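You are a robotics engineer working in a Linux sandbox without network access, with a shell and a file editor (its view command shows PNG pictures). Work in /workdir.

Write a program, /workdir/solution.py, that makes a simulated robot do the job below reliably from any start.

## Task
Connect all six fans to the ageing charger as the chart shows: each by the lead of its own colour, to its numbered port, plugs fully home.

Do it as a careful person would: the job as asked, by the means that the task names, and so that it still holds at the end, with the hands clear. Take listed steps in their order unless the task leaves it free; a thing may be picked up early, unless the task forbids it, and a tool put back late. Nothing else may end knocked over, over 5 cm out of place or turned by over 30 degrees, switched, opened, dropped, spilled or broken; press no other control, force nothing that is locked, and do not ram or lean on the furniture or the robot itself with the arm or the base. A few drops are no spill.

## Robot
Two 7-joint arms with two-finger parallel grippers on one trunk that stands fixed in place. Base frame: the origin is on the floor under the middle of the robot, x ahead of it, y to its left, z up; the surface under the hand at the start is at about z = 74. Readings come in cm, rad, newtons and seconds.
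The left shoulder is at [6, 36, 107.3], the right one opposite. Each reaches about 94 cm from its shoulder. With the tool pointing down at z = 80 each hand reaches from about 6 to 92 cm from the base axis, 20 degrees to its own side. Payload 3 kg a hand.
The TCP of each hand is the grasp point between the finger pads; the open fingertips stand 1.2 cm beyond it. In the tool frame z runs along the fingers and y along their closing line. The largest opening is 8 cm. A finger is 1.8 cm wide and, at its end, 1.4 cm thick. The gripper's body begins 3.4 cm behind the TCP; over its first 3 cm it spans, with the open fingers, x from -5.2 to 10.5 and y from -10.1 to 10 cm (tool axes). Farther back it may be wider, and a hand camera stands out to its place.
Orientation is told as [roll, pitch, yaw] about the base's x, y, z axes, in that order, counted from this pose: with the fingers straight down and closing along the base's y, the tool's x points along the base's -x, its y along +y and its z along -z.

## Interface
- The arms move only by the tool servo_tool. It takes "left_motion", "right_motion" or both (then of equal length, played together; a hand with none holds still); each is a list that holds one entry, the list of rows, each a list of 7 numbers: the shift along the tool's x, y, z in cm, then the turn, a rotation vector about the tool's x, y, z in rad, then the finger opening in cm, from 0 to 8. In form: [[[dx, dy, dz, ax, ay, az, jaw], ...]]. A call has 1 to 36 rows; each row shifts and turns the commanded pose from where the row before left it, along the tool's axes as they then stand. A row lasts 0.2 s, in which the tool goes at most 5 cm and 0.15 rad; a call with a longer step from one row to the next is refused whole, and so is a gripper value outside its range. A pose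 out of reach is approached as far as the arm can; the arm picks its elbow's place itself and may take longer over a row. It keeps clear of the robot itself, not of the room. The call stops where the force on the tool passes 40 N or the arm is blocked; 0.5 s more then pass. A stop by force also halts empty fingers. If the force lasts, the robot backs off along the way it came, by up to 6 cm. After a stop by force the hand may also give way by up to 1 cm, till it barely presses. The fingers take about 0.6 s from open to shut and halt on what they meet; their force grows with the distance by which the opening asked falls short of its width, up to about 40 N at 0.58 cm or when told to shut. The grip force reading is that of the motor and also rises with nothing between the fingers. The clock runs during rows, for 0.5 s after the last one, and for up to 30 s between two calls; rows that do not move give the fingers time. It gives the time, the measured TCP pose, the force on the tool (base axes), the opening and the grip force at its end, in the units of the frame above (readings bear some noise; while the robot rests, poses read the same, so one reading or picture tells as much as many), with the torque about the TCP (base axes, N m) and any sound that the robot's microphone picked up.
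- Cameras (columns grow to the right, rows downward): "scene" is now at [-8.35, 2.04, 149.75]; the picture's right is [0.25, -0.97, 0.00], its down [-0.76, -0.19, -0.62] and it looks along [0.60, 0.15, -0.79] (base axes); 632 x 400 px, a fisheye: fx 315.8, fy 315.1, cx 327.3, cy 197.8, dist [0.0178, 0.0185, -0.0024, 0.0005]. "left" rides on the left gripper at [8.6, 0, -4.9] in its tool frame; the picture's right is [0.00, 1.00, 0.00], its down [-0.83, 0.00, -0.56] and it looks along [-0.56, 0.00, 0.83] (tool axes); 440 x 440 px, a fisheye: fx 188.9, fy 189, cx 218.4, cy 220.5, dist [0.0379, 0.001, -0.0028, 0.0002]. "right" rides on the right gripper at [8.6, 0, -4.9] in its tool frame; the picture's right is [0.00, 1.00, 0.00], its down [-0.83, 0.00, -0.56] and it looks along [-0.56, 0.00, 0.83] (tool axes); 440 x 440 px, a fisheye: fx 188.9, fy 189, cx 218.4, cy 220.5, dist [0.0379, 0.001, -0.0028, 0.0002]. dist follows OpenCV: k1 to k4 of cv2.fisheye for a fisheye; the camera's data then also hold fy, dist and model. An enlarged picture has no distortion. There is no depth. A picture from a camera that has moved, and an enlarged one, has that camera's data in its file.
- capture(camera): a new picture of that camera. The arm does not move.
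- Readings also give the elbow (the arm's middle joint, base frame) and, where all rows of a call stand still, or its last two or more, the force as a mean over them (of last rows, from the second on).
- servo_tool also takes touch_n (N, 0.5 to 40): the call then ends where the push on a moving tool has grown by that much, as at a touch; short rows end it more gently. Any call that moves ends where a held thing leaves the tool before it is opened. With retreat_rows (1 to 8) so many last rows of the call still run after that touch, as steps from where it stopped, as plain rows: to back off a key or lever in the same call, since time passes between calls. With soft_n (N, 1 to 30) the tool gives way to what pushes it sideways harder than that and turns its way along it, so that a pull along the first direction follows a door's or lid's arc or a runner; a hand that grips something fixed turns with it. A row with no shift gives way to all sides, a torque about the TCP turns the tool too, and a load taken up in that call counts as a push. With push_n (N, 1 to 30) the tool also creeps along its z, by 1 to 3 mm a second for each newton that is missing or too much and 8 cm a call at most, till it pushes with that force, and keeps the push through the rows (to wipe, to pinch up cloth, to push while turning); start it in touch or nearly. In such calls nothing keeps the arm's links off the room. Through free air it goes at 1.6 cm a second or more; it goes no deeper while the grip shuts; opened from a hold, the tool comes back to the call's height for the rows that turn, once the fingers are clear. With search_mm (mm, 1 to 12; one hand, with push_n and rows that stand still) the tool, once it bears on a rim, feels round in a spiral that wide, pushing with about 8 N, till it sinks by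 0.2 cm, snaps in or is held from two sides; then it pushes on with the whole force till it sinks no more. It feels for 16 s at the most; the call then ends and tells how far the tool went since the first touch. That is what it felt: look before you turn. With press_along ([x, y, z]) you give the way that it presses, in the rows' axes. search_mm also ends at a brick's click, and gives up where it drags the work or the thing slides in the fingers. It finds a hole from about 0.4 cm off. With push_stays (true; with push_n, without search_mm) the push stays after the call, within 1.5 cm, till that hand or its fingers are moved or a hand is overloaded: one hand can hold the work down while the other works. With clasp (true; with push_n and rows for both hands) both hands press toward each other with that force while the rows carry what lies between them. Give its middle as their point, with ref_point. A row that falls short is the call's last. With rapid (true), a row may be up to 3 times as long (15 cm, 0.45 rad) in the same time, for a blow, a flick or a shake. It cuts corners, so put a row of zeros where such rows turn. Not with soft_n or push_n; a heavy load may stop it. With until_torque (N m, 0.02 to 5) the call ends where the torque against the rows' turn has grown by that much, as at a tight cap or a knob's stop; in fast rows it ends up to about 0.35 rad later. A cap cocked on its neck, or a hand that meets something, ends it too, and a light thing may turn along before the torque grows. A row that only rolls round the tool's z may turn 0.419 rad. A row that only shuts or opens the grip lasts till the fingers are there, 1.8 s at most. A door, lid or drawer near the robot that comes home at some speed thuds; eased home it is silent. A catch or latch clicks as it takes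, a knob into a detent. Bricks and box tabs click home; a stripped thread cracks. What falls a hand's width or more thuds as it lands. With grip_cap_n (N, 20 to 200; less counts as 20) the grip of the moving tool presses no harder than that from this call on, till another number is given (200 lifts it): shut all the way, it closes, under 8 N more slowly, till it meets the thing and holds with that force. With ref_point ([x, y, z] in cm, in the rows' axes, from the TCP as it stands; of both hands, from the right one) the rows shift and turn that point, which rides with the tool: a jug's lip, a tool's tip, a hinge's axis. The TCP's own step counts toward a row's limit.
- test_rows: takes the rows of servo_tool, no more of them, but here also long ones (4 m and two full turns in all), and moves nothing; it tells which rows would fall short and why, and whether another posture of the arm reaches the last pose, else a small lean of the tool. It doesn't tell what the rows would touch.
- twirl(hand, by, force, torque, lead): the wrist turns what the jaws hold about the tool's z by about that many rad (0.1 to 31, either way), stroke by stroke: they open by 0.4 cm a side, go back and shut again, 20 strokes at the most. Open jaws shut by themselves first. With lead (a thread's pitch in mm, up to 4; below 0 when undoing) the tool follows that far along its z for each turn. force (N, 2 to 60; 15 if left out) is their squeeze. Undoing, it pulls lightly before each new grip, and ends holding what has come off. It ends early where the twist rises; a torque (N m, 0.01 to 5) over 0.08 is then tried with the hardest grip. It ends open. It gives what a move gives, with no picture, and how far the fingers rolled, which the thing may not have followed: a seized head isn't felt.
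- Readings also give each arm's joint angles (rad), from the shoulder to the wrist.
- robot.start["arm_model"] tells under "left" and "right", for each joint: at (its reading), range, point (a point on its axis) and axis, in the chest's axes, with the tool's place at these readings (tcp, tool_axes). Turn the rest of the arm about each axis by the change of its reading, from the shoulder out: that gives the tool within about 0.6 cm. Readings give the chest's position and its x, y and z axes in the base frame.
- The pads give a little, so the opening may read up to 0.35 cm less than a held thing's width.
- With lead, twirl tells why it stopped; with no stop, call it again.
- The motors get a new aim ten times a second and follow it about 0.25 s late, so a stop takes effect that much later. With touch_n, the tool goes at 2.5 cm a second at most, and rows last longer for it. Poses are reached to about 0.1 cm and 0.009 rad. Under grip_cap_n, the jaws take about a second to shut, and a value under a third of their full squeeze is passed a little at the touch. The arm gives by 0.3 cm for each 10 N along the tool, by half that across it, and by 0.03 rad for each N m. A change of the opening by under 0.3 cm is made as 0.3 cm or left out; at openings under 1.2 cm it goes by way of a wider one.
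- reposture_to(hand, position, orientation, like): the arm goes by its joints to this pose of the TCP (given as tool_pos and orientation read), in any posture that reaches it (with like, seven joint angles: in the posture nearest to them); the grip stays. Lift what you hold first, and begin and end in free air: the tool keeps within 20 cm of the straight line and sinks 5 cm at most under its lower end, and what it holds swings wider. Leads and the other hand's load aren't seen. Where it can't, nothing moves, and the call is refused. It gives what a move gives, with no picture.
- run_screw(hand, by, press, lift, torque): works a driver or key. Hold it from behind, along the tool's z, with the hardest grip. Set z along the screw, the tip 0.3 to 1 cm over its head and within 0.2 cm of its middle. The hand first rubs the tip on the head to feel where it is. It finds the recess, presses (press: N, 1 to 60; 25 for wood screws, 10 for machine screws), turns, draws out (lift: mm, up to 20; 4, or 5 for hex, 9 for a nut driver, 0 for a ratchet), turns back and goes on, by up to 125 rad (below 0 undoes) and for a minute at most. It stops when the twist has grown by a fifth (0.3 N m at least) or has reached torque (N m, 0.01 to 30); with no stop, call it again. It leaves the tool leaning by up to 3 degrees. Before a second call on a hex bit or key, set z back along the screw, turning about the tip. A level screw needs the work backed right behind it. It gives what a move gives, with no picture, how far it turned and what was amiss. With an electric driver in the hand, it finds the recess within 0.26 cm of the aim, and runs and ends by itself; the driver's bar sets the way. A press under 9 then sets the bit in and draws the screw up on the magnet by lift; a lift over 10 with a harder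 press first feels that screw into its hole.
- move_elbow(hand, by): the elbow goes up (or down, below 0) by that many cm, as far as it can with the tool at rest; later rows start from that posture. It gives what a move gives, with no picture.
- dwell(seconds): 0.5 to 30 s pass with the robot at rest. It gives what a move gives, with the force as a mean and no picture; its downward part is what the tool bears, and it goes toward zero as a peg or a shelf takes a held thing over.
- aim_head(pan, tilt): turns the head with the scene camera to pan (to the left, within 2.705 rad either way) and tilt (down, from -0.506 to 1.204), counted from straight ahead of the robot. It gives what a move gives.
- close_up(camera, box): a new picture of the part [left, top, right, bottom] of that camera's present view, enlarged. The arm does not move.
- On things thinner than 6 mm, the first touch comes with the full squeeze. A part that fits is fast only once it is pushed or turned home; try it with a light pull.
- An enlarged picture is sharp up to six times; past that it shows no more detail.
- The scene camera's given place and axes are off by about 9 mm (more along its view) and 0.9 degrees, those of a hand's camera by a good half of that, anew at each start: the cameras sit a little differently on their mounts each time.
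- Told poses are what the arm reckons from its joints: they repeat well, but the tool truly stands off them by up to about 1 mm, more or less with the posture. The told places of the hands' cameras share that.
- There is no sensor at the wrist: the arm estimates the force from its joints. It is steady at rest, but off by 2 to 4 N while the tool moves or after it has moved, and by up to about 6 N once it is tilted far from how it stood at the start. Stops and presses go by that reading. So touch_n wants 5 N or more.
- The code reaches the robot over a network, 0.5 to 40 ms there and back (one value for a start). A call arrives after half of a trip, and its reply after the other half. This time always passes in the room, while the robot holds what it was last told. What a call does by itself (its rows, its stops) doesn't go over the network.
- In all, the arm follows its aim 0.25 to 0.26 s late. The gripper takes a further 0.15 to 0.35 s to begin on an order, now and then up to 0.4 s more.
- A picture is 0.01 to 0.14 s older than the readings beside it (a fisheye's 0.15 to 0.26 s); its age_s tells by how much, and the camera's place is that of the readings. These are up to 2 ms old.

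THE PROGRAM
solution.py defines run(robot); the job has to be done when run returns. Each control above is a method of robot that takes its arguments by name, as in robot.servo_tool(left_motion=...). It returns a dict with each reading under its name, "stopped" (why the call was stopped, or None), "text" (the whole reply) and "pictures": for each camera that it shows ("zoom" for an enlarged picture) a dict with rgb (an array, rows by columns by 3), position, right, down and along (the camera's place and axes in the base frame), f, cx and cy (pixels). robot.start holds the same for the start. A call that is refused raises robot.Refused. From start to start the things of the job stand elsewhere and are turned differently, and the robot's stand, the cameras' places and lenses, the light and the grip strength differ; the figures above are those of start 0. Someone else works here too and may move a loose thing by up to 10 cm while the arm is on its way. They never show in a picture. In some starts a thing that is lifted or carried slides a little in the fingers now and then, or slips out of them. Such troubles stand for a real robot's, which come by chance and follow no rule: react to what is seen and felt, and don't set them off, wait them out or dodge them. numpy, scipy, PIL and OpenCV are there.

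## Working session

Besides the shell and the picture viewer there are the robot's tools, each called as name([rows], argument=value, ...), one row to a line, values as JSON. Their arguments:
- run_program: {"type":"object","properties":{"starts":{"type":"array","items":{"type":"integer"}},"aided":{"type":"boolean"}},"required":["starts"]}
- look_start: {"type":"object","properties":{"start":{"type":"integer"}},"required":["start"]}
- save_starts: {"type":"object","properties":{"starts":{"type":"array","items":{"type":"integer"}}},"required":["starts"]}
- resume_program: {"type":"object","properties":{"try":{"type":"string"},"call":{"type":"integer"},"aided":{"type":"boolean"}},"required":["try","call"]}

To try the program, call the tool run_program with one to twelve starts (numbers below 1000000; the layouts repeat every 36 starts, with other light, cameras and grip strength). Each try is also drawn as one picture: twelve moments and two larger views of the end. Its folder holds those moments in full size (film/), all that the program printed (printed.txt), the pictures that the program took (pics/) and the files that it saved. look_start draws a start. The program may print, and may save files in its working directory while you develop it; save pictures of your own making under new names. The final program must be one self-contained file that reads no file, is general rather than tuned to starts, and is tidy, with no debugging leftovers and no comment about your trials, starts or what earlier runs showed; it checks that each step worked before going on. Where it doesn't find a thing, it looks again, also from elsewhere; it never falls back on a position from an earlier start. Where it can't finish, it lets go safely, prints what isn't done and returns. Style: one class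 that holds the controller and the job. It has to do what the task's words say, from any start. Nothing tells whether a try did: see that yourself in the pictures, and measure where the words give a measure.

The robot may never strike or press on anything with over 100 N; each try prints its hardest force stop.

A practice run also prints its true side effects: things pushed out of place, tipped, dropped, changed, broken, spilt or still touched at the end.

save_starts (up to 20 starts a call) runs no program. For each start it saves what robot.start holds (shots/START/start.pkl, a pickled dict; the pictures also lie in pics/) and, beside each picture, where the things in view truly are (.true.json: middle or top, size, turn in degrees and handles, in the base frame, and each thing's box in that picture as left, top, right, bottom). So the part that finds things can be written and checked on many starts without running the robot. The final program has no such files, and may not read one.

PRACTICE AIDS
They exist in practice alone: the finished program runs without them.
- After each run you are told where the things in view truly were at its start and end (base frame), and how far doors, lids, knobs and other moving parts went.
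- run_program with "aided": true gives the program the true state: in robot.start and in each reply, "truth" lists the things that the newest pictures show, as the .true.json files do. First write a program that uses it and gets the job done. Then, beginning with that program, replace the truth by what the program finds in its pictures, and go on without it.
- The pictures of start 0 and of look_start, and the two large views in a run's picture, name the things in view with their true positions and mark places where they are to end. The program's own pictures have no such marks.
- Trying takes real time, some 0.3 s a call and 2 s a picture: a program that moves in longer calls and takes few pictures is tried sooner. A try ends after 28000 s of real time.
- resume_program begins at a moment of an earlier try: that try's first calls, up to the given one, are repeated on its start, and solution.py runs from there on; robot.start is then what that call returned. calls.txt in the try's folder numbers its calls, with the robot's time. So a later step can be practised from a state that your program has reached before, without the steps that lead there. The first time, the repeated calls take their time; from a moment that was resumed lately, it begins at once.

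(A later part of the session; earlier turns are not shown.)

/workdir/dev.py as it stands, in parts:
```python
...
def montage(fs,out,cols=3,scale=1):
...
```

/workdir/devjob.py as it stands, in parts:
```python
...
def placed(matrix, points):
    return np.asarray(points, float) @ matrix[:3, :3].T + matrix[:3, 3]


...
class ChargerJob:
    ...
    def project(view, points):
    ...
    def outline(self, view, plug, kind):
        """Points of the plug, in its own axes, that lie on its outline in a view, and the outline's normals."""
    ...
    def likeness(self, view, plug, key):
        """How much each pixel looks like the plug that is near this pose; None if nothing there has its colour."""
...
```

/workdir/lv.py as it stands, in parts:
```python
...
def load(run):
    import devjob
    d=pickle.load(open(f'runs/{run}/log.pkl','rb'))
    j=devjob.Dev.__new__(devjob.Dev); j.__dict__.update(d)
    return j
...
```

```bash
cd /workdir; cp final.py solution.py; python3 brief.py 085_start3075 | cut -c1-330
```

```text
## 085_start3075
#33 white N [#35 home in True [ -8.9 -20.4 0.5]] R s0.90 @-8.8 -20.3 0.4 rpy 0.0 -0.0 0.1 | g 0.0 -0.8 0.1 w1.12 | h s0.94 0.87 -0.91 rpy 0.00 0.01 -0.00 | p 0.27 0.27 16N ok
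#60 purple N [#62 home in True [-11.6 -2.3 0.5]] R s1.00 @-11.5 -2.4 0.4 rpy 0.1 -0.0 -0.1 | g 0.0 -0.8 0.1 w1.08 | h s1.00 0.74 -0.94 rpy -0.00 -0.01 0.00 | p 0.18 0.18 14N ok
#87 purple W [#89 home in True [-11.2 1.7 0.5]] R s1.00 @-11.1 1.7 0.4 rpy 0.0 0.0 -0.1 | g 0.0 -1.1 0.1 w1.51 | h s0.96 1.12 -0.86 rpy 0.00 -0.01 0.00 | p 0.05 0.10 21N ok [press purw 0.07]
#127 pink N [#129 home in True [ -6.7 -32.65 0.5 ]] R s1.00 @-6.7 -32.6 0.4 rpy 0.1 0.0 -0.1 | g 0.0 -0.8 0.1 w1.12 | h s1.00 0.78 -0.87 rpy 0.00 -0.03 -0.00 | p 0.21 0.21 15N ok
#154 blue N [#157 home in True [-14.633 23.498 0.5 ]] L s1.00 @-14.5 23.4 0.3 rpy 0.0 -0.0 -0.1 | g 0.6 -0.1 0.1 w1.08 | h s1.00 0.03 -0.98 rpy -0.00 -0.05 0.00 | p 0.27 0.27 11N ok
#182 green W [#184 home in True [-7.624 7.402 0.5 ]] L s1.00 @-7.6 7.4 0.4 rpy 0.0 0.0 -0.2 | g 0.0 -1.1 0.1 w1.51 | h s1.00 1.15 -0.83 rpy -0.00 -0.01 -0.00 | p 0.11 0.11 17N ok
#210 blue W [#212 home in True [-15.233 19.498 0.5 ]] L s1.00 @-15.2 19.5 0.4 rpy 0.0 0.0 -0.1 | g 3.0 0.9 0.4 INDIRECT anchor -28 30 18 w1.48 | lay -6.1 26.1 -0.2
#231 yellow N [#233 home in True [-5.58 17.101 0.5 ]] [#235 home in True [-5.58 17.201 0.5 ]] L s1.00 @-5.5 17.1 0.4 rpy -0.0 -0.0 -0.8 | g 2.8 -0.5 0.1 INDIRECT skew0.6 anchor -18 32 18 w1.08 | lay -9.6 2.6 -0.8
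#254 yellow N [#256 home in True [-9.75 2.75 0.5 ]] L s1.00 @-9.7 2.8 0.5 rpy 0.0 0.2 -1.0 | g 0.1 -0.8 0.5 w1.08 | h s1.00 0.80 -1.00 rpy 0.00 0.02 0.00 | p 0.26 0.26 11N ok
#281 yellow W [#284 home in True [-12.052 15.002 0.5 ]] R s1.00 @-12.1 15.0 0.4 rpy 0.0 0.0 0.3 | g 0.8 -1.1 0.4 w1.48 | h s1.00 1.06 -1.19 rpy 0.00 -0.01 -0.00 | p 0.05 0.05 14N ok
#310 white W [#312 home in True [ -9.4 -16.3 0.5]] R s0.86 @-9.4 -16.3 0.4 rpy 0.0 0.0 0.1 | g 0.0 -1.8 0.1 entry -0.0 -0.5 w1.51 | h s0.96 1.86 -0.87 rpy 0.00 -0.00 0.01 | p 0.08 0.08 16N ok
#345 pink W [#347 home in True [ -6.2 -28.45 0.5 ]] R s0.92 @-6.1 -28.4 0.4 rpy 0.0 0.0 -0.3 | g 0.0 -1.8 0.1 entry -0.5 1.5 w1.51 unhook-4.5 | h s1.00 1.92 -0.92 rpy -0.00 -0.01 -0.06 | p 0.09 0.09 15N ok
#380 green N [#383 home in True [-6.524 11.402 0.5 ]] L s1.00 @-6.5 11.4 0.4 rpy 0.1 -0.0 -0.3 | g 0.6 -0.1 0.1 skew-0.1 entry 0.0 -0.5 w1.08 | h s1.00 0.08 -0.94 rpy 0.00 -0.00 -0.00 | p 0.25 0.25 15N ok
#414 blue W [#416 home in True [-4.4 25.35 0.5 ]] [#418 home in True [-4.6 25.55 0.5 ]] L s0.96 @-4.7 25.5 1.1 rpy -0.0 0.5 1.4 | g 5.2 -4.0 2.4 INDIRECT skew-1.2 anchor -19 14 18 entry 0.0 2.0
#447 blue W [#449 home in True [-4.317 25.79 0.5 ]] L s0.94 @-4.4 25.8 0.8 rpy -0.0 0.3 1.5 | g 6.1 -6.0 2.1 INDIRECT skew-1.3 anchor -19 15 18 entry -0.5 -0.0 w0.22 unhook-4.0 | lay -16.4 25.3 1.2 [#476 heard pop] [PADS 0.15 0.00] 
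     #489 seat yellow n s0.06 0.02 0.01 0.07 0.04 -0.00 
     #489 seat yellow n s0.02 -0.49 0.14 0.04 -0.00 0.01 
     #493 seat yellow n s0.13 -0.23 -0.06 -0.12 0.09 0.04 
     #493 seat yellow n s0.11 -0.25 -0.02 0.01 0.05 0.02
#506 yellow N [#509 home in True [-9.725 25.9 0.5 ]] [#511 home in True [-9.025 25.3 0.5 ]] L s0.80 @-9.3 25.4 1.9 rpy -0.6 -0.1 -1.5 | g 3.5 -3.0 1.2 INDIRECT skew0.4 anchor -15 11 18 tangled w0.16 | lay -9.8 30.2 0.5
#531 yellow N [#533 home in True [-6.6 31.35 0.5 ]] L s1.00 @-6.6 31.3 0.8 rpy -0.5 0.2 -0.1 | g 0.3 -1.2 0.6 w1.24 | h s0.74 1.29 -0.86 rpy -0.42 0.06 0.00 | lay -7.7 31.4 -0.1
#553 blue W [#557 home in True [-6.35 24.1 0.5 ]] [#559 home in True [-6.95 24.5 0.5 ]] L s0.98 @-7.0 24.5 1.1 rpy -1.4 0.2 -0.5 [#565 topple -1.0 [(True_, False), (True_, True)]] [#565 topple 1.0 [(True_, True), (False, False)]] | g 2.0 -0.5 0.5 INDIRECT skew-0.2 anchor -1 30 8 tangled entry 0.0 -0.5 w0.77 | lay -15.8 29.0 -2.6
#583 blue W [#585 home in True [-15.15 27.85 0.5 ]] L s0.90 @-15.3 27.9 0.8 rpy 1.5 0.0 -2.1 [#591 topple -1.0 [(True_, True), (True_, False)]] [#591 topple 1.0 [(True_, False), (True_, False)]] | g 2.8 0.2 0.1 INDIRECT anchor -2 30 18 tangled entry -0.5 0.0 w0.77 | lay -23.2 15.9 -2.6
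#608 yellow N [#612 home in True [-17.898 21.718 0.5 ]] [#614 home in True [-23.498 25.218 0.5 ]] [#616 home in True [-23.398 25.318 0.5 ]] L s0.98 @-23.4 25.3 0.7 rpy 0.0 -0.0 1.3 | g 0.6 -0.1 0.5 w0.70 | lay -23.5 25.2 1.3 [#629 stop row 8 ( touch 7] [PADS 0.09 0.00]
#654 blue W [#656 home in True [-21.171 19.106 0.5 ]] [#659 home in True [-21.202 19.101 0.5 ]] L s0.86 @-21.6 18.9 1.3 rpy 1.5 0.1 -2.2 [#665 topple -1.0 [(True_, True), (True_, False)]] [#665 topple 1.0 [(True_, True), (True_, False)]] | g 2.3 0.2 0.6 INDIRECT anchor -8 27 18 tangled w0.77 | lay -27.2 10.4 -2.4
#678 yellow N [#680 home in True [-27.926 20.278 0.5 ]] [#682 home in True [-27.826 20.478 0.5 ]] L s1.00 @-27.9 20.4 1.0 rpy -1.2 -0.2 1.2 [#688 topple -1.0 [(True_, True), (True_, True)]] [#691 stop row 6 ( touch 6] [#692 rolled [0.029 0.012 0.853] [0.6 0.6 2.2]] [#693 rolled [-0.002 -0.474 0.696] [-0.7 0.4 6.8]] [#694 rolled 
#697 blue W [#699 home in True [-26.5 10.8 0.5]] L s0.87 @-26.7 10.7 0.9 rpy 1.4 0.0 -2.2 [#705 topple -1.0 [(True_, False), (True_, False)]] [#705 topple 1.0 [(True_, False), (True_, False)]] | g 2.3 0.2 0.2 INDIRECT anchor -12 23 18 tangled entry 0.5 -0.5 w0.77 | lay -22.1 0.1 -2.0
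#722 yellow N [#726 home in True [-27.515 6.077 0.5 ]] [#728 home in True [-27.515 6.277 0.5 ]] L s0.97 @-27.6 6.3 0.6 rpy -0.1 0.0 2.1 | g 3.6 0.9 0.3 INDIRECT skew0.6 anchor -16 16 18 w1.08 | lay -14.4 -0.3 -1.2
#747 yellow N [#749 home in True [-15.65 0.4 0.5 ]] L s1.00 @-15.7 0.4 0.9 rpy -0.0 0.4 -1.3 | g 0.0 -0.8 0.9 w1.08 | h s1.00 0.69 -0.95 rpy -0.00 -0.04 0.00 | p 0.14 0.14 19N ok
#774 blue W [#778 home in False [-22. 0.25 0.405]] [#782 home in False [-22. 0.25 0.405]] [#786 home in False [-22. 0.25 0.405]]
#789 blue W [#791 home in True [-8.65 19.2 0.5 ]] L s0.68 @-8.6 19.2 1.0 rpy 1.3 0.0 -0.6 [#797 topple 1.0 [(True_, False), (False, False)]] [#797 topple -1.0 [(True_, False), (True_, False)]] | g 2.0 -0.5 0.2 INDIRECT anchor -1 31 17 tangled entry 1.5 -1.0 w0.77 unhook-3.7 [#809 heard pop] | lay -13.4 2.2 -1.7 [#811 stop row 9 
     #819 seat yellow n s0.05 0.01 0.05 -0.03 0.01 0.06 
     #819 seat yellow n s0.03 -0.54 -0.01 -0.10 0.02 0.04 
     #823 seat yellow n s0.14 -0.17 -0.07 -0.07 0.05 -0.13 
     #823 seat yellow n s0.12 -0.11 -0.09 0.01 -0.03 -0.05
#836 yellow N [#841 home in True [-13.625 6.4 0.5 ]] [#843 home in True [-12.725 2.1 0.5 ]] [#845 home in True [-12.825 2.2 0.5 ]] L s0.68 @-12.9 2.1 0.7 rpy 0.0 0.2 -1.8 | g 4.1 -5.0 1.9 INDIRECT skew0.5 anchor -15 20 18 w0.16 unhook-4.5 | lay -21.5 4.6 -1.2
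#865 blue W [#867 home in True [-17.1 2.35 0.5 ]] [#869 home in True [-16.9 2.05 0.5 ]] L s0.93 @-17.1 2.3 1.2 rpy 1.6 0.3 -0.7 [#875 topple -1.0 [(True_, True), (True_, False)]] [#875 topple 1.0 [(True_, True), (True_, True)]] [#878 stop row 6 ( touch 6] [#879 rolled [ 0.027 -0.156 1.788] [-1. -1.2 7.7]] [#880 rolled [0.032 0.3
#886 yellow N [#888 home in True [-19.7 0.4 0.5]] L s0.94 @-19.6 0.5 0.4 rpy -0.0 0.0 -2.0 | g 0.1 -0.4 0.1 entry 0.5 0.5 w1.08 | h s1.00 0.34 -0.96 rpy -0.00 -0.04 -0.00 | p 0.30 0.30 12N ok
#918 blue W [#922 home in False [-17.117 2.286 1.178]] [#926 home in False [-17.117 2.286 1.178]] [#930 home in False [-17.117 2.286 1.178]]
#933 blue W [#935 home in True [-10.35 18.65 0.5 ]] L s0.80 @-10.3 18.7 1.0 rpy 1.1 0.0 -0.9 | g 2.1 -1.2 0.2 INDIRECT anchor -1 31 18 tangled entry 3.0 -0.5 w0.77 unhook-4.4 | lay -13.5 3.9 -1.8
#960 blue W [#962 home in True [-12.95 6.75 0.5 ]] [#964 home in True [-12.75 6.75 0.5 ]] L s0.75 @-12.9 6.8 1.6 rpy -1.3 0.5 -1.5 [#970 topple 1.0 [(True_, False), (False, False)]] [#970 topple -1.0 [(True_, False), (True_, False)]] | g 2.3 -1.8 1.8 INDIRECT skew-0.5 anchor -12 24 18 tangled entry -0.5 2.0
#985 blue W [#987 home in True [-15.985 7.96 0.5 ]] [#989 home in True [-15.485 7.56 0.5 ]] L s0.80 @-15.8 7.9 1.9 rpy 1.6 0.6 -1.7 [#995 topple 1.0 [(True_, False), (True_, False)]] [#995 topple -1.0 [(True_, False), (True_, False)]] | g 2.0 -0.5 1.4 INDIRECT anchor -10 25 18 tangled entry 0.5 0.0
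#1009 blue W [#1011 home in True [-16.765 12.155 0.5 ]] [#1013 home in True [-16.765 11.955 0.5 ]] L s0.81 @-16.8 11.9 1.1 rpy -0.2 0.4 -2.0 | g 3.7 -4.0 2.7 INDIRECT skew-0.2 anchor -7 28 18 entry 1.0 1.0
#1033 blue W [#1035 home in True [-16.827 12.44 0.5 ]] L s0.72 @-16.9 12.5 1.1 rpy -0.1 0.3 -2.1 | g 3.9 0.9 0.5 INDIRECT skew-0.3 anchor -7 28 18 entry 0.0 0.5 w1.51 | lay -21.7 1.5 -1.2 [press yelw 0.07]
#1110 end
```

```bash
cd /workdir; python3 brief.py 085_start3223 | cut -c1-330; cat mv.py
```

```text
## 085_start3223
#33 pink N [#35 home in True [-14.5 -25.45 0.5 ]] R s1.00 @-14.4 -25.4 0.4 rpy -0.0 0.0 -0.6 | g 0.0 -0.8 0.1 w1.07 | h s1.00 0.88 -0.94 rpy -0.00 -0.03 0.00 | p 0.19 0.20 13N ok
#60 white N [#62 home in True [-10.85 -13.75 0.5 ]] R s1.00 @-10.8 -13.8 0.4 rpy 0.0 0.0 -0.1 | g 0.2 -0.8 0.1 entry -0.0 0.0 w1.10 | h s0.61 1.12 -0.91 rpy -0.00 -0.03 -0.00 | p 0.52 0.52 11N FAIL | h s0.59 0.06 -0.99 rpy 0.00 -0.02 -0.00 | p -0.67 -0.67 16N FAIL | h s0.59 0.06 -0.97 rpy 0.00 -0.04 -0.00 | p -0.51 -0.50 14N FAI
#113 purple W [#115 home in True [-6.85 -2.05 0.5 ]] R s0.99 @-6.8 -2.0 0.4 rpy -0.0 0.0 -0.3 | g 0.0 -1.1 0.1 w1.50 | h s1.00 1.23 -0.78 rpy 0.00 -0.02 0.00 | p 0.15 0.15 16N ok
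#141 pink W [#145 home in True [ -4.3 -27.95 0.5 ]] [#147 home in True [ -4.1 -28.05 0.5 ]] R s0.90 @-4.1 -28.1 0.4 rpy -0.0 0.0 -0.8 | g 4.1 -4.0 0.1 INDIRECT skew0.4 anchor -21 -20 18 w0.20 unhook-4.5 | lay -12.6 -28.4 -0.8
#167 white N [#169 home in True [ -9.933 -12.061 0.5 ]] R s0.86 @-9.9 -12.0 0.4 rpy 0.0 -0.1 0.7 | g 4.4 -1.6 0.2 entry -0.5 -1.0 [#183 stop row 5 ( touch 7] down 0.06 0.02 0.48
#187 white N [#189 home in True [-10.042 -12.105 0.5 ]] R s0.76 @-10.0 -12.0 0.7 rpy -0.8 -0.2 0.8 [#195 topple -1.0 [(True_, False), (True_, False)]] | g 5.4 -7.0 0.1 INDIRECT skew0.5 anchor -22 -27 18 tangled entry -1.0 0.0 [#205 stop row 9 ( touch 7] down -0.01 -0.03 0.33 w0.23 | lay -15.0 -5.7 0.7
#214 white W [#216 home in True [-8.942 -8.205 0.5 ]] [#218 home in True [-8.942 -8.205 0.5 ]] R s0.97 @-8.9 -8.2 0.4 rpy 0.0 0.0 -0.1 | g 2.6 -1.4 0.4 skew0.3 entry -0.5 0.0 w1.48 | h s0.93 1.69 -1.22 rpy -0.00 0.00 -0.07 | p 0.06 0.06 16N ok
#251 purple N [#253 home in True [-7.55 -3.15 0.5 ]] [#255 home in True [-7.55 -3.15 0.5 ]] R s0.96 @-7.4 -3.1 0.4 rpy -0.1 0.0 0.3 | g 0.7 -1.6 0.1 entry 1.0 0.0 w1.10 | h s1.00 1.50 -0.91 rpy 0.00 -0.03 0.01 | p 0.20 0.20 12N ok
#285 white N [#287 home in True [-7.842 1.495 0.5 ]] [#289 home in True [-8.242 1.495 0.5 ]] R s0.90 @-7.8 1.4 0.7 rpy -1.4 -0.0 -0.2 [#295 topple -1.0 [(True_, False), (True_, False)]] [#295 topple 1.0 [(True_, False), (True_, False)]] | g 2.0 -0.5 0.1 INDIRECT anchor -19 -13 18 tangled entry -1.0 0.5 w0.62 unhook-1.9 | lay -7.
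#312 pink W [#314 home in True [ -8.35 -31.65 0.5 ]] R s0.97 @-8.5 -31.7 1.0 rpy -0.0 0.4 -1.3 | g 2.4 0.9 0.4 INDIRECT skew-0.1 anchor -22 -20 18 w1.50 | lay -11.0 -36.0 -1.0
#333 pink W [#335 home in True [-11.1 -35.35 0.5 ]] R s0.98 @-11.1 -35.3 0.7 rpy 0.0 0.2 -1.3 | g 0.0 -1.8 0.7 w1.50 | h s1.00 1.81 -0.88 rpy -0.00 0.00 -0.01 | p 0.05 0.05 15N ok
#362 blue W [#364 home in True [-14.65 11.9 0.5 ]] R s0.97 @-14.6 11.9 0.4 rpy -0.0 0.0 -0.2 | g 3.0 0.9 0.1 INDIRECT skew-0.6 anchor -18 12 3 w1.50 | lay -15.6 6.9 -1.2
#383 blue N [#386 home in True [-13.787 16.241 0.5 ]] L s1.00 @-13.7 16.2 0.4 rpy 0.0 -0.0 -0.1 | g 0.6 -1.6 0.1 w1.07 | h s1.00 1.57 -0.97 rpy -0.00 -0.01 -0.01 | p 0.24 0.24 14N ok
#411 yellow N [#413 home in True [-6.15 21.407 0.5 ]] L s1.00 @-6.2 21.4 0.4 rpy -0.0 0.0 -0.3 | g 0.0 -0.8 0.1 w1.07 | h s0.94 0.83 -0.96 rpy -0.00 -0.02 -0.00 | p 0.22 0.22 12N ok
#438 blue W [#440 home in True [-15.987 7.841 0.5 ]] L s0.96 @-16.0 7.8 0.5 rpy -0.0 0.0 -1.0 | g 0.0 -1.8 0.1 w1.50 | h s1.00 1.79 -0.94 rpy -0.01 0.00 0.01 | p 0.07 0.07 18N ok
#467 green N [#469 home in True [-5.579 12.31 0.5 ]] L s0.99 @-5.5 12.3 0.4 rpy -0.1 0.0 0.9 | g 4.4 -1.2 0.4 INDIRECT skew-0.6 anchor -18 -2 18 entry 0.0 -0.0 [#488 stop row 4 ( touch 7] down 0.02 0.03 0.45
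#492 green N [#494 home in True [-5.602 12.34 0.5 ]] L s1.00 @-5.5 12.3 0.3 rpy 0.0 0.0 0.9 | g 5.5 -3.0 0.1 INDIRECT skew-0.6 anchor -18 -2 18 [#505 stop row 7 ( touch 7] down 0.07 -0.03 0.28 w0.17 | lay -14.7 13.3 1.2
#514 green N [#516 home in True [-13.2 16.25 0.5 ]] L s1.00 @-13.1 16.4 0.5 rpy 0.0 0.1 1.2 | g 0.0 -0.8 0.4 w1.07 | h s1.00 0.90 -0.96 rpy -0.00 -0.01 -0.00 | p 0.22 0.22 12N ok
#541 green W [#543 home in True [-2.202 9.14 0.5 ]] L s1.00 @-2.2 9.2 0.4 rpy 0.0 0.0 0.9 [#555 farther [array([-8.071, 1.464, 0.182]), array([-8.881, 0.346, 0.362]), array([] | g 7.1 -10.0 0.1 INDIRECT skew-0.5 entry -2.0 -0.0 down 0.07 -0.03 0.29 w0.15 unhook-4.5
#574 green W [#576 home in True [-4. 7. 0.5]] L s0.94 @-4.0 7.0 0.4 rpy -0.0 0.0 0.9 [#588 farther [array([-9.99 , -1.675, 0.429]), array([-10.808, -2.689, 0.787]), arra] | g 5.8 -8.0 0.1 INDIRECT skew-0.3 entry -0.5 1.5 w0.15 unhook-4.5 | lay -22.0 -1.7 0.6 [#599 heard pop] [#606 heard pop]
#630 purple N [#634 home in False [ -3.025 -14.5 0.402]] [#638 home in False [ -3.025 -14.5 0.402]] [#642 home in False [ -3.025 -14.5 0.402]]
#663 green W [#666 home in True [-11.07 7.847 0.5 ]] L s0.67 @-11.2 7.9 1.4 rpy 0.0 0.1 -1.1 | g 3.0 -1.8 1.4 entry -1.0 2.0
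#685 white N [#688 home in True [-7.193 8.538 0.5 ]] [#690 home in True [-6.893 7.938 0.5 ]] R s0.69 @-7.0 7.9 0.8 rpy -1.3 0.1 -1.5 [#696 topple -1.0 [(False_, False), (False_, False)]] [#696 topple 1.0 [(False_, False), (False_, False)]] | g 5.6 -7.0 0.1 INDIRECT skew0.3 anchor -19 12 18 tangled down 0.05 0.02 0.27 w0.20 unhoo
#710 green W [#713 home in True [-12.404 8.183 0.5 ]] L s0.76 @-12.4 8.2 0.9 rpy 0.5 0.2 -0.4 | g 6.5 -7.0 0.5 INDIRECT anchor -25 16 18 tangled entry 0.0 0.0 down -0.01 0.03 0.13 w0.25 unhook-4.5 | lay -18.4 6.0 -1.0 [#732 stop row 9 ( touch 7]
#737 green W [#741 home in True [-14.55 9.15 0.5 ]] [#744 home in True [-14.429 9.111 0.5 ]] R s0.70 @-14.5 9.1 0.8 rpy -0.6 0.0 1.8 | g 5.5 -4.0 0.9 INDIRECT skew-0.3 anchor -24 4 15 tangled entry -0.0 0.0
#763 purple W [#765 home in True [-16.8 5.45 0.5 ]] [#767 home in True [-17. 5.45 0.5 ]] R s0.78 @-17.1 5.4 1.0 rpy -1.1 0.1 1.5 [#773 topple -1.0 [(True_, False), (True_, False)]] | g 3.8 -4.0 1.3 INDIRECT skew-0.2 anchor -20 20 16 tangled entry -1.5 0.0
#787 purple N [#789 home in True [-20.8 -1.95 0.5 ]] R s1.00 @-20.8 -2.0 0.4 rpy 0.1 -0.1 -2.7 | g 0.0 -0.8 0.2 entry 1.0 0.0 w1.07 unhook-3.7 | h s0.89 0.72 -0.97 rpy 0.00 -0.05 -0.00 | p 0.07 0.07 16N ok
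#819 purple W [#821 home in True [-17.359 5.969 0.5 ]] R s0.97 @-17.4 6.0 0.9 rpy -1.3 -0.0 1.6 [#827 topple -1.0 [(True_, False), (True_, False)]] [#827 topple 1.0 [(True_, False), (True_, False)]] | g 3.8 0.9 0.1 INDIRECT anchor -14 8 11 tangled entry -1.0 -0.0 down -0.04 -0.02 0.18 w0.78 unhook-0.9 | lay -11.1 -14.8 -1.1
#844 purple W [#846 home in True [-12.6 -13.2 0.5]] R s0.98 @-12.8 -13.3 0.8 rpy 1.5 0.0 -0.6 [#852 topple 1.0 [(True_, True), (True_, True)]] [#855 stop row 6 ( touch 6] [#856 rolled [-0.04 -0.212 1.775] [-3.2 -0.9 11.2]] [#857 rolled [-0.027 0.354 1.785] [ 0.4 -1.2 5.5]] [#858 rolled [-0.035 0.81 1.666] [1.5 0.3 7.5]] [#859 ro
#863 purple W [#865 home in True [-12.58 -12.641 0.5 ]] R s1.00 @-12.5 -12.7 0.6 rpy 0.0 0.1 -0.7 | g 0.3 -1.8 0.5 w1.50 | h s1.00 1.80 -1.10 rpy 0.01 0.11 -0.02 | p 0.06 0.06 17N ok
#892 white N [#896 home in True [-13.2 3.85 0.5 ]] [#898 home in True [-7.4 3.75 0.5 ]] [#900 home in True [-7.6 6.55 0.5 ]]
#903 yellow W [#905 home in True [-4.45 16.85 0.5 ]] R s0.91 @-4.5 16.8 0.4 rpy -0.0 0.0 0.5 | g 0.9 -1.8 0.1 skew-0.1 entry 0.0 0.0 w1.50 | h s1.00 1.90 -0.92 rpy 0.00 -0.01 0.11 | p 0.06 0.06 17N ok
#939 green W [#941 home in True [-15. 6.65 0.5 ]] R s0.90 @-15.0 6.6 1.0 rpy -1.6 0.1 2.0 [#947 topple -1.0 [(True_, False), (True_, False)]] [#947 topple 1.0 [(True_, True), (True_, False)]] | g 2.1 -0.5 0.3 INDIRECT anchor -1 14 18 tangled entry -0.0 -0.5 w0.78 | lay -12.8 -7.3 -1.4
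#965 green W [#970 home in True [-11.93 4.293 0.5 ]] [#973 home in True [-11.722 4.248 0.5 ]] R s0.94 @-11.8 4.1 1.1 rpy 0.6 0.2 1.4 | g 2.6 0.9 0.2 INDIRECT skew-0.2 anchor -10 -10 18 tangled entry 0.0 0.0 w1.50 | lay -20.4 17.3 1.2 [#996 fell short right [-4.992 -7.407 4.11 ] [ 0.003 0.002 -0.031] [ 0.9 -0.9 -1.]
#1000 white N [#1002 fell short right [-11.55 0.223 -5.305] [0.079 0.039 1.036] [-0.5 -0.1 0.9]] [#1007 home in True [-12. -1.9 0.5]] [#1009 home in True [-12.2 -0.2 0.5]] R s0.71 @-12.4 -0.3 1.8 rpy -0.8 1.0 1.9 [#1015 topple -1.0 [(True_, False), (False, False)]] | g 2.1 -1.2 2.0 INDIRECT anchor -25 -4 14 tangled entry -0.5 -2
#1030 white N [#1032 home in True [-13.19 -2.313 0.5 ]] R s0.74 @-13.5 -1.8 1.7 rpy -0.5 1.0 1.9 | g 2.4 -0.4 1.2 entry -2.5 -0.5 [#1042 fell short right [-1.513 -0.726 -0.218] [-0.004 0.026 -0.014] [ 11. -13.4 3] [#1046 fell short right [1.434 0.608 0.047] [ 0.001 -0.021 0.016] [ 2.3 1.3 -1.2]]
#1047 green W [#1052 home in True [-16.838 8.724 0.5 ]] [#1055 home in True [-16.819 8.991 0.5 ]] R s0.91 @-16.9 8.9 0.7 rpy 0.2 0.1 1.6 | g 0.7 -1.8 0.5 w1.50 | h s0.91 1.93 -0.83 rpy 0.01 -0.00 0.00 | p 0.23 0.23 16N ok
#1082 white N [#1084 home in True [-12.867 -1.73 0.5 ]] R s0.39 @-13.3 -1.9 2.3 rpy -0.3 0.8 2.2
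#1093 white N [#1095 home in True [-13.2 -2. 0.5]] R s0.59 @-13.4 -1.7 1.8 rpy -0.5 1.1 2.1 | g 3.4 -1.6 2.4 entry -2.0 0.0
#1114 white N [#1116 fell short right [-7.504 1.126 0.228] [0.192 1.1 1.353] [ 2.3 1.7 -0.8]] [#1119 home in True [-13.489 0.413 0.5 ]] R s0.45 @-13.6 0.5 0.5 rpy 0.2 0.1 2.1
#1132 white N [#1135 home in True [-13.5 0.359 0.5 ]] R s0.42 @-13.6 0.4 0.5 rpy 0.2 0.0 2.2
#1148 white N [#1151 home in True [-13.5 0.259 0.5 ]] R s0.43 @-13.6 0.4 0.5 rpy 0.3 0.1 2.2
#1164 white N [#1167 home in True [-13.5 0.359 0.5 ]] R s0.45 @-13.6 0.4 0.5 rpy 0.2 0.1 2.2
#1180 white N [#1183 home in True [-11.3 -2.241 0.5 ]] [#1185 home in True [-11.6 -2.441 0.5 ]] R s0.26 @-13.0 -0.7 0.6 rpy -0.9 -0.3 -1.3
#1198 white N [#1201 home in True [-13.6 0.459 0.5 ]] R s0.42 @-13.6 0.4 0.5 rpy 0.1 0.1 2.2 [press gren 0.04] [press whiw 0.08] [press bluw 0.07]
#1289 end
# mv.py run size cols call,call,... | tagprefix[:slice]
import sys,pickle,numpy as np,cv2,glob,os
from PIL import Image
run,size,cols,sel=sys.argv[1],int(sys.argv[2]),int(sys.argv[3]),sys.argv[4]
if '_' not in run: run=sorted(glob.glob(f'runs/*_start{run}'))[-1][5:]
calls=[l.split() for l in open(f'runs/{run}/calls.txt')]
pics=sorted(glob.glob(f'runs/{run}/pics/*.png'),key=lambda f:int(os.path.basename(f).split('_')[0]))
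pics=[f for f in pics if not os.path.basename(f).startswith('000')]
shots=[int(c[0]) for c in calls if c[3] in('close_up','capture')]
by=dict(zip(shots[-len(pics):],pics))
want=[]
for s in sel.split(','):
    if '-' in s: a,b=map(int,s.split('-')); want+=[c for c in by if a<=c<=b]
    else: want.append(max(c for c in by if c<=int(s)))
ims=[]
for c in want:
    im=np.array(Image.open(by[c]).convert('RGB')); k=size/max(im.shape[:2])
    im=cv2.resize(im,None,fx=k,fy=k,interpolation=cv2.INTER_AREA if k<1 else cv2.INTER_CUBIC)
    cv2.putText(im,str(c),(4,14),0,0.5,(255,255,0),1,cv2.LINE_AA); ims.append(im)
from dev import montage
montage(ims,'tmp/m.png',cols=cols); print(run,want,len(shots),len(pics))
```

```bash
cd /workdir; python3 mv.py 085_start3075 380 4 212,219,233,416,426,449,459,509,557,585,656,699,791,867,935,1035; cp tmp/m.png tmp/m1.png; python3 mv.py 085_start3223 380 4 62,78,89,169,189,287,543,576,666,688,900,1009,1084,1119,1167,1201; grep -n "^[0-9]* #\(6[0-9]\|7[0-9]\|8[0-9]\) " runs/085_start3223/notes.txt | cut -c1-200
```

```text
085_start3075 [212, 218, 233, 416, 426, 449, 457, 509, 557, 585, 656, 699, 791, 867, 935, 1035] 299 299
085_start3223 [62, 68, 80, 169, 189, 287, 543, 576, 666, 688, 900, 1009, 1084, 1119, 1167, 1201] 358 358
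36:82 #60 pads [0. 0.]
37:82 #60 ===== ('white', 'narrow') 139.69 128.1
38:85 #62 home in True [-10.85 -13.75   0.5 ]
39:91 #68 inspect ('white', 'narrow') right 1.0 [-10.837 -13.761   0.361] [ 0.017  0.005 -0.053]
40:91 #68 grip (np.float64(0.2), -0.8, np.float64(0.12), np.float64(1.65), np.True_, array([-0.017,  0.   , -0.   ]))
41:91 #68 entry [-0.  0.]
42:101 #75 down [ 0.006  0.013 -0.026] [-0.045 -0.015 -0.014]
43:102 #76 took 1.1 [ 0.846  0.    -0.957]
44:102 #76 unhook 0.0
45:107 #80 held 0.611 1.05 [ 1.117  0.064 -0.905] [-0.001 -0.026 -0.001] prior [ 0.846  0.    -0.957] [ 0. -0.  0.]
46:107 #80 mouth [-0.    0.02  0.03]
47:110 #82 step -0.65 [-0.657  0.026 -0.048] 0.0 [-2.1 -0.1 -0.5] False
48:111 #83 step -0.4 [-0.477  0.015 -0.063] 0.0 [-2.6  1.3  0.1] False
49:112 #84 step -0.15 [-0.267 -0.005 -0.048] 0.0 [-3.6  0.5 -1.2] False
50:113 #85 step 0.1 [-0.017  0.005 -0.022] 0.002 [-4.6  0.7 -1.8] False
51:114 #86 step 0.35 [0.271 0.014 0.046] 0.0 [-3.4  0.4  0. ] False
52:116 #87 step 0.6 [ 0.352 -0.046  0.018] 0.004 [-7.5  2.1 -0.1] False
53:117 #88 step 0.85 [ 0.524 -0.006 -0.078] 0.007 [-10.9   0.2   1.3] False
54:117 #88 push [np.float64(0.52199133923046), np.float64(10.899781499188705)] [ 0.524 -0.006 -0.078] [-10.9   0.2   1.3] None
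```

View /workdir/tmp/m1.png

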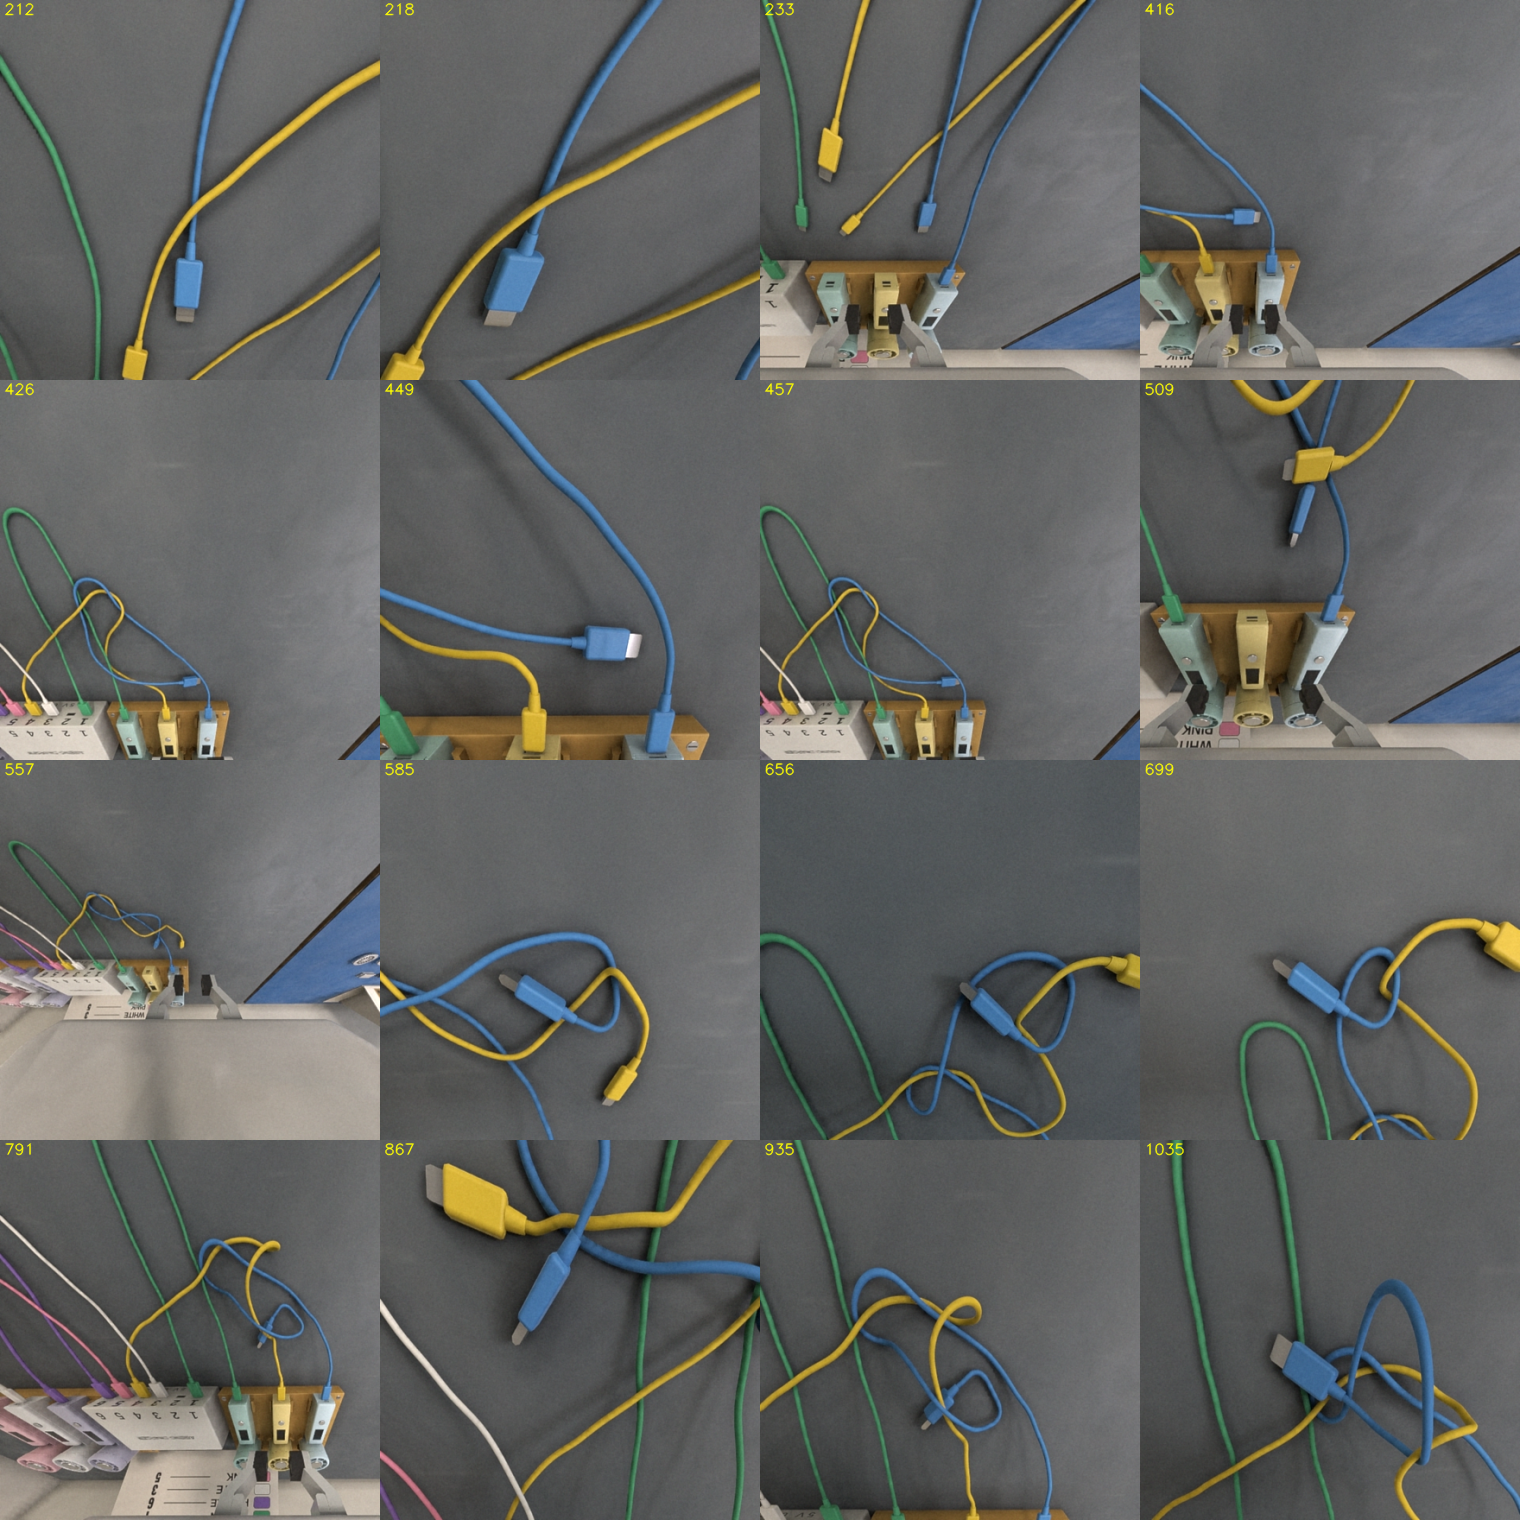

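View /workdir/tmp/m.png

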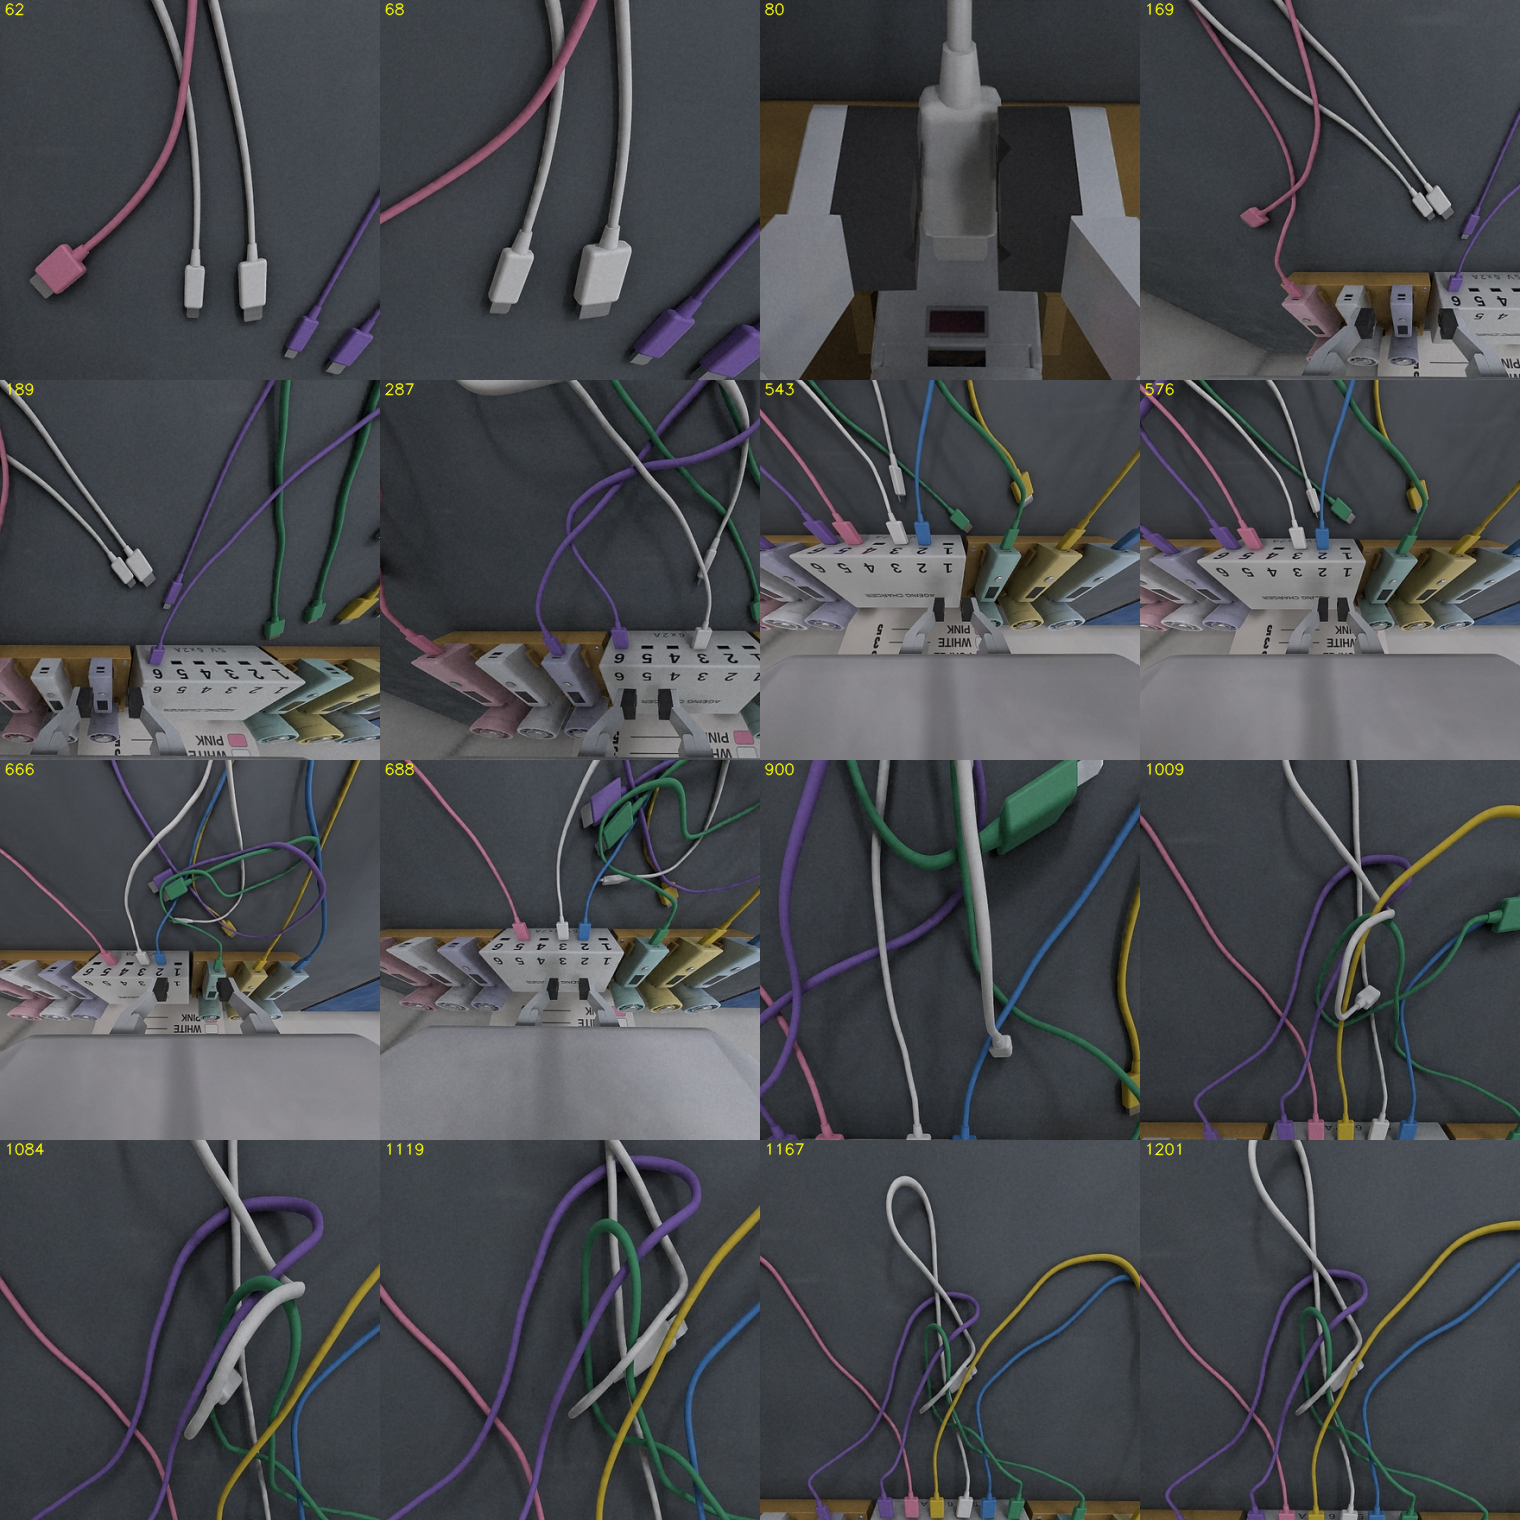

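```bash
cd /workdir; sed -n 55,85p runs/085_start3223/notes.txt | cut -c1-200; cat lv.py; cat > tmp/h1.py <<'E'
from lv import *
from devjob import *
from dev import montage
j=load('085_start3223'); j.note=lambda *a:None
ims=[]
for v in j.log:
    if 'fit' in v and v['key']==('white','narrow'):
        like=j.likeness(v,v['hand']@v['held'],v['key'])
        for base in (v['rgb'],np.repeat((like*255).astype(np.uint8)[...,None],3,2)):
            im=cv2.resize(base,None,fx=2,fy=2,interpolation=cv2.INTER_CUBIC)
            for p,c in ((v['held'],(0,255,0)),(v['fit'],(255,0,0))):
                pts,_=j.outline(v,v['hand']@p,'narrow')
                for q in j.project(v,placed(v['hand']@p,pts)): cv2.circle(im,tuple((q*2+0.5).round().astype(int)),1,c,-1)
            k=480/im.shape[0]; ims.append(cv2.resize(im,None,fx=k,fy=k,interpolation=cv2.INTER_AREA))
        print(v['call'],v['held'][:3,3],v['fit'][:3,3],v['rgb'].shape)
montage(ims[0::2]+ims[1::2],'tmp/m.png',cols=3)
E
PYTHONPATH=$PYTHONPATH:. python3 tmp/h1.py; grep -h " held " runs/08[15]_start*/notes.txt | awk '{print $4}' | sort -n | head -20 | tr '\n' ' '
```

```text
121 #92 held 0.591 1.05 [ 0.063  0.098 -0.987] [ 0.001 -0.016 -0.001] prior [ 1.117  0.064 -0.905] [-0.001 -0.026 -0.001]
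121 #92 mouth [ 0.   -0.02  0.06]
124 #94 step -0.65 [-0.773  0.017 -0.038] 0.003 [-3.  -0.1 -0.3] False
126 #95 step -0.4 [-0.722  0.027 -0.097] 0.007 [-11.4  -1.3   0.4] False
127 #96 step -0.15 [-0.673  0.006 -0.057] 0.01 [-16.4  -0.8   0.6] False
127 #96 push [np.float64(-0.673884950413804), np.float64(16.400840181750073)] [-0.673  0.006 -0.057] [-16.4  -0.8   0.6] None
131 #100 held 0.591 1.05 [ 0.064  0.089 -0.967] [ 0.002 -0.043 -0.001] prior [ 0.063  0.098 -0.987] [ 0.001 -0.016 -0.001]
131 #100 mouth [0.   0.   0.11]
134 #102 step -0.65 [-0.757 -0.013 -0.059] -0.001 [-3.   1.6 -0.1] False
135 #103 step -0.4 [-0.637 -0.003 -0.064] -0.001 [-4.4  1.6 -0.3] False
136 #104 step -0.15 [-0.547  0.007 -0.05 ] 0.004 [-9.2  1.7  0. ] False
137 #105 step 0.1 [-0.501  0.057 -0.189] 0.01 [-14.3   1.6   0.4] False
137 #105 push [np.float64(-0.5086796482456327), np.float64(14.298293086626195)] [-0.501  0.057 -0.189] [-14.3   1.6   0.4] None
140 #107 lay [-11.632 -13.718   1.402] -0.053
149 #113 pads [0.    0.002]
149 #113 ===== ('purple', 'wide') 139.69 132.1
152 #115 home in True [-6.85 -2.05  0.5 ]
158 #121 inspect ('purple', 'wide') right 0.991 [-6.826 -2.001  0.434] [-0.048  0.018 -0.282]
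158 #121 grip (np.float64(0.0), -1.1, np.float64(0.14), np.float64(2.44), np.True_, array([0.048, 0.   , 0.   ]))
158 #121 entry None
164 #124 down [-0.012 -0.014 -0.05 ] [ 0.006  0.026 -0.076]
165 #125 took 1.5 [ 1.095  0.    -0.808]
165 #125 unhook 0.0
170 #129 held 1.0 1.5 [ 1.229  0.066 -0.778] [ 0.004 -0.019  0.   ] prior [ 1.095  0.    -0.808] [ 0.    -0.001  0.   ]
170 #129 mouth [-0.    0.02  0.02]
173 #131 step -0.9 [-0.876 -0.007 -0.026] -0.003 [-0.7  0.8 -2. ] False
174 #132 step -0.65 [-0.706  0.022 -0.012] -0.001 [-2.6  1.4 -1.4] False
175 #133 step -0.4 [-0.547  0.042  0.011] -0.001 [-6.1  0.9 -0.2] False
176 #134 step -0.15 [-0.396  0.022 -0.026] 0.0 [-9.   0.9  1.6] False
178 #135 step 0.1 [-0.337  0.032  0.005] 0.002 [-12.7   0.3   2.8] False
179 #136 step 0.35 [0.143 0.002 0.013] 0.005 [-8.9  0.9  1.9] True
import pickle,glob,numpy as np,importlib,sys
from dev import montage
def load(run):
    import devjob
    d=pickle.load(open(f'runs/{run}/log.pkl','rb'))
    j=devjob.Dev.__new__(devjob.Dev); j.__dict__.update(d)
    return j
def views(j,tag,cam=None): return [v for v in j.log if v['tag'].startswith(tag) and cam in (None,v['camera'])]
import json,cv2
def truth(s):
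    th={}
    for f in glob.glob(f'shots/{s}/pics/*.true.json'):
        for t in json.load(open(f))['things']: th[t['name']]=t
    return th
def draw(j,v,plug,kind,like=None):
    im=v['rgb'].copy() if like is None else np.dstack([(np.clip(like,0,1)*255).astype(np.uint8)]*3).copy()
    from devjob import placed
    pts,n=j.outline(v,plug,kind)
    for p in j.project(v,placed(plug,pts)): cv2.circle(im,(int(round(p[0]*16)),int(round(p[1]*16))),12,(255,0,0),-1,cv2.LINE_AA,4)
    return im
80 [ 0.846  0.    -0.957] [ 1.117  0.064 -0.905] (440, 440, 3)
92 [ 1.117  0.064 -0.905] [ 0.063  0.098 -0.987] (440, 440, 3)
100 [ 0.063  0.098 -0.987] [ 0.064  0.089 -0.967] (440, 440, 3)
stopped stopped 0.25 0.25 0.25 0.25 0.474 0.484 0.591 0.591 0.6 0.611 0.737 0.742 0.789 0.81 0.824 0.826 0.833 0.842 
```

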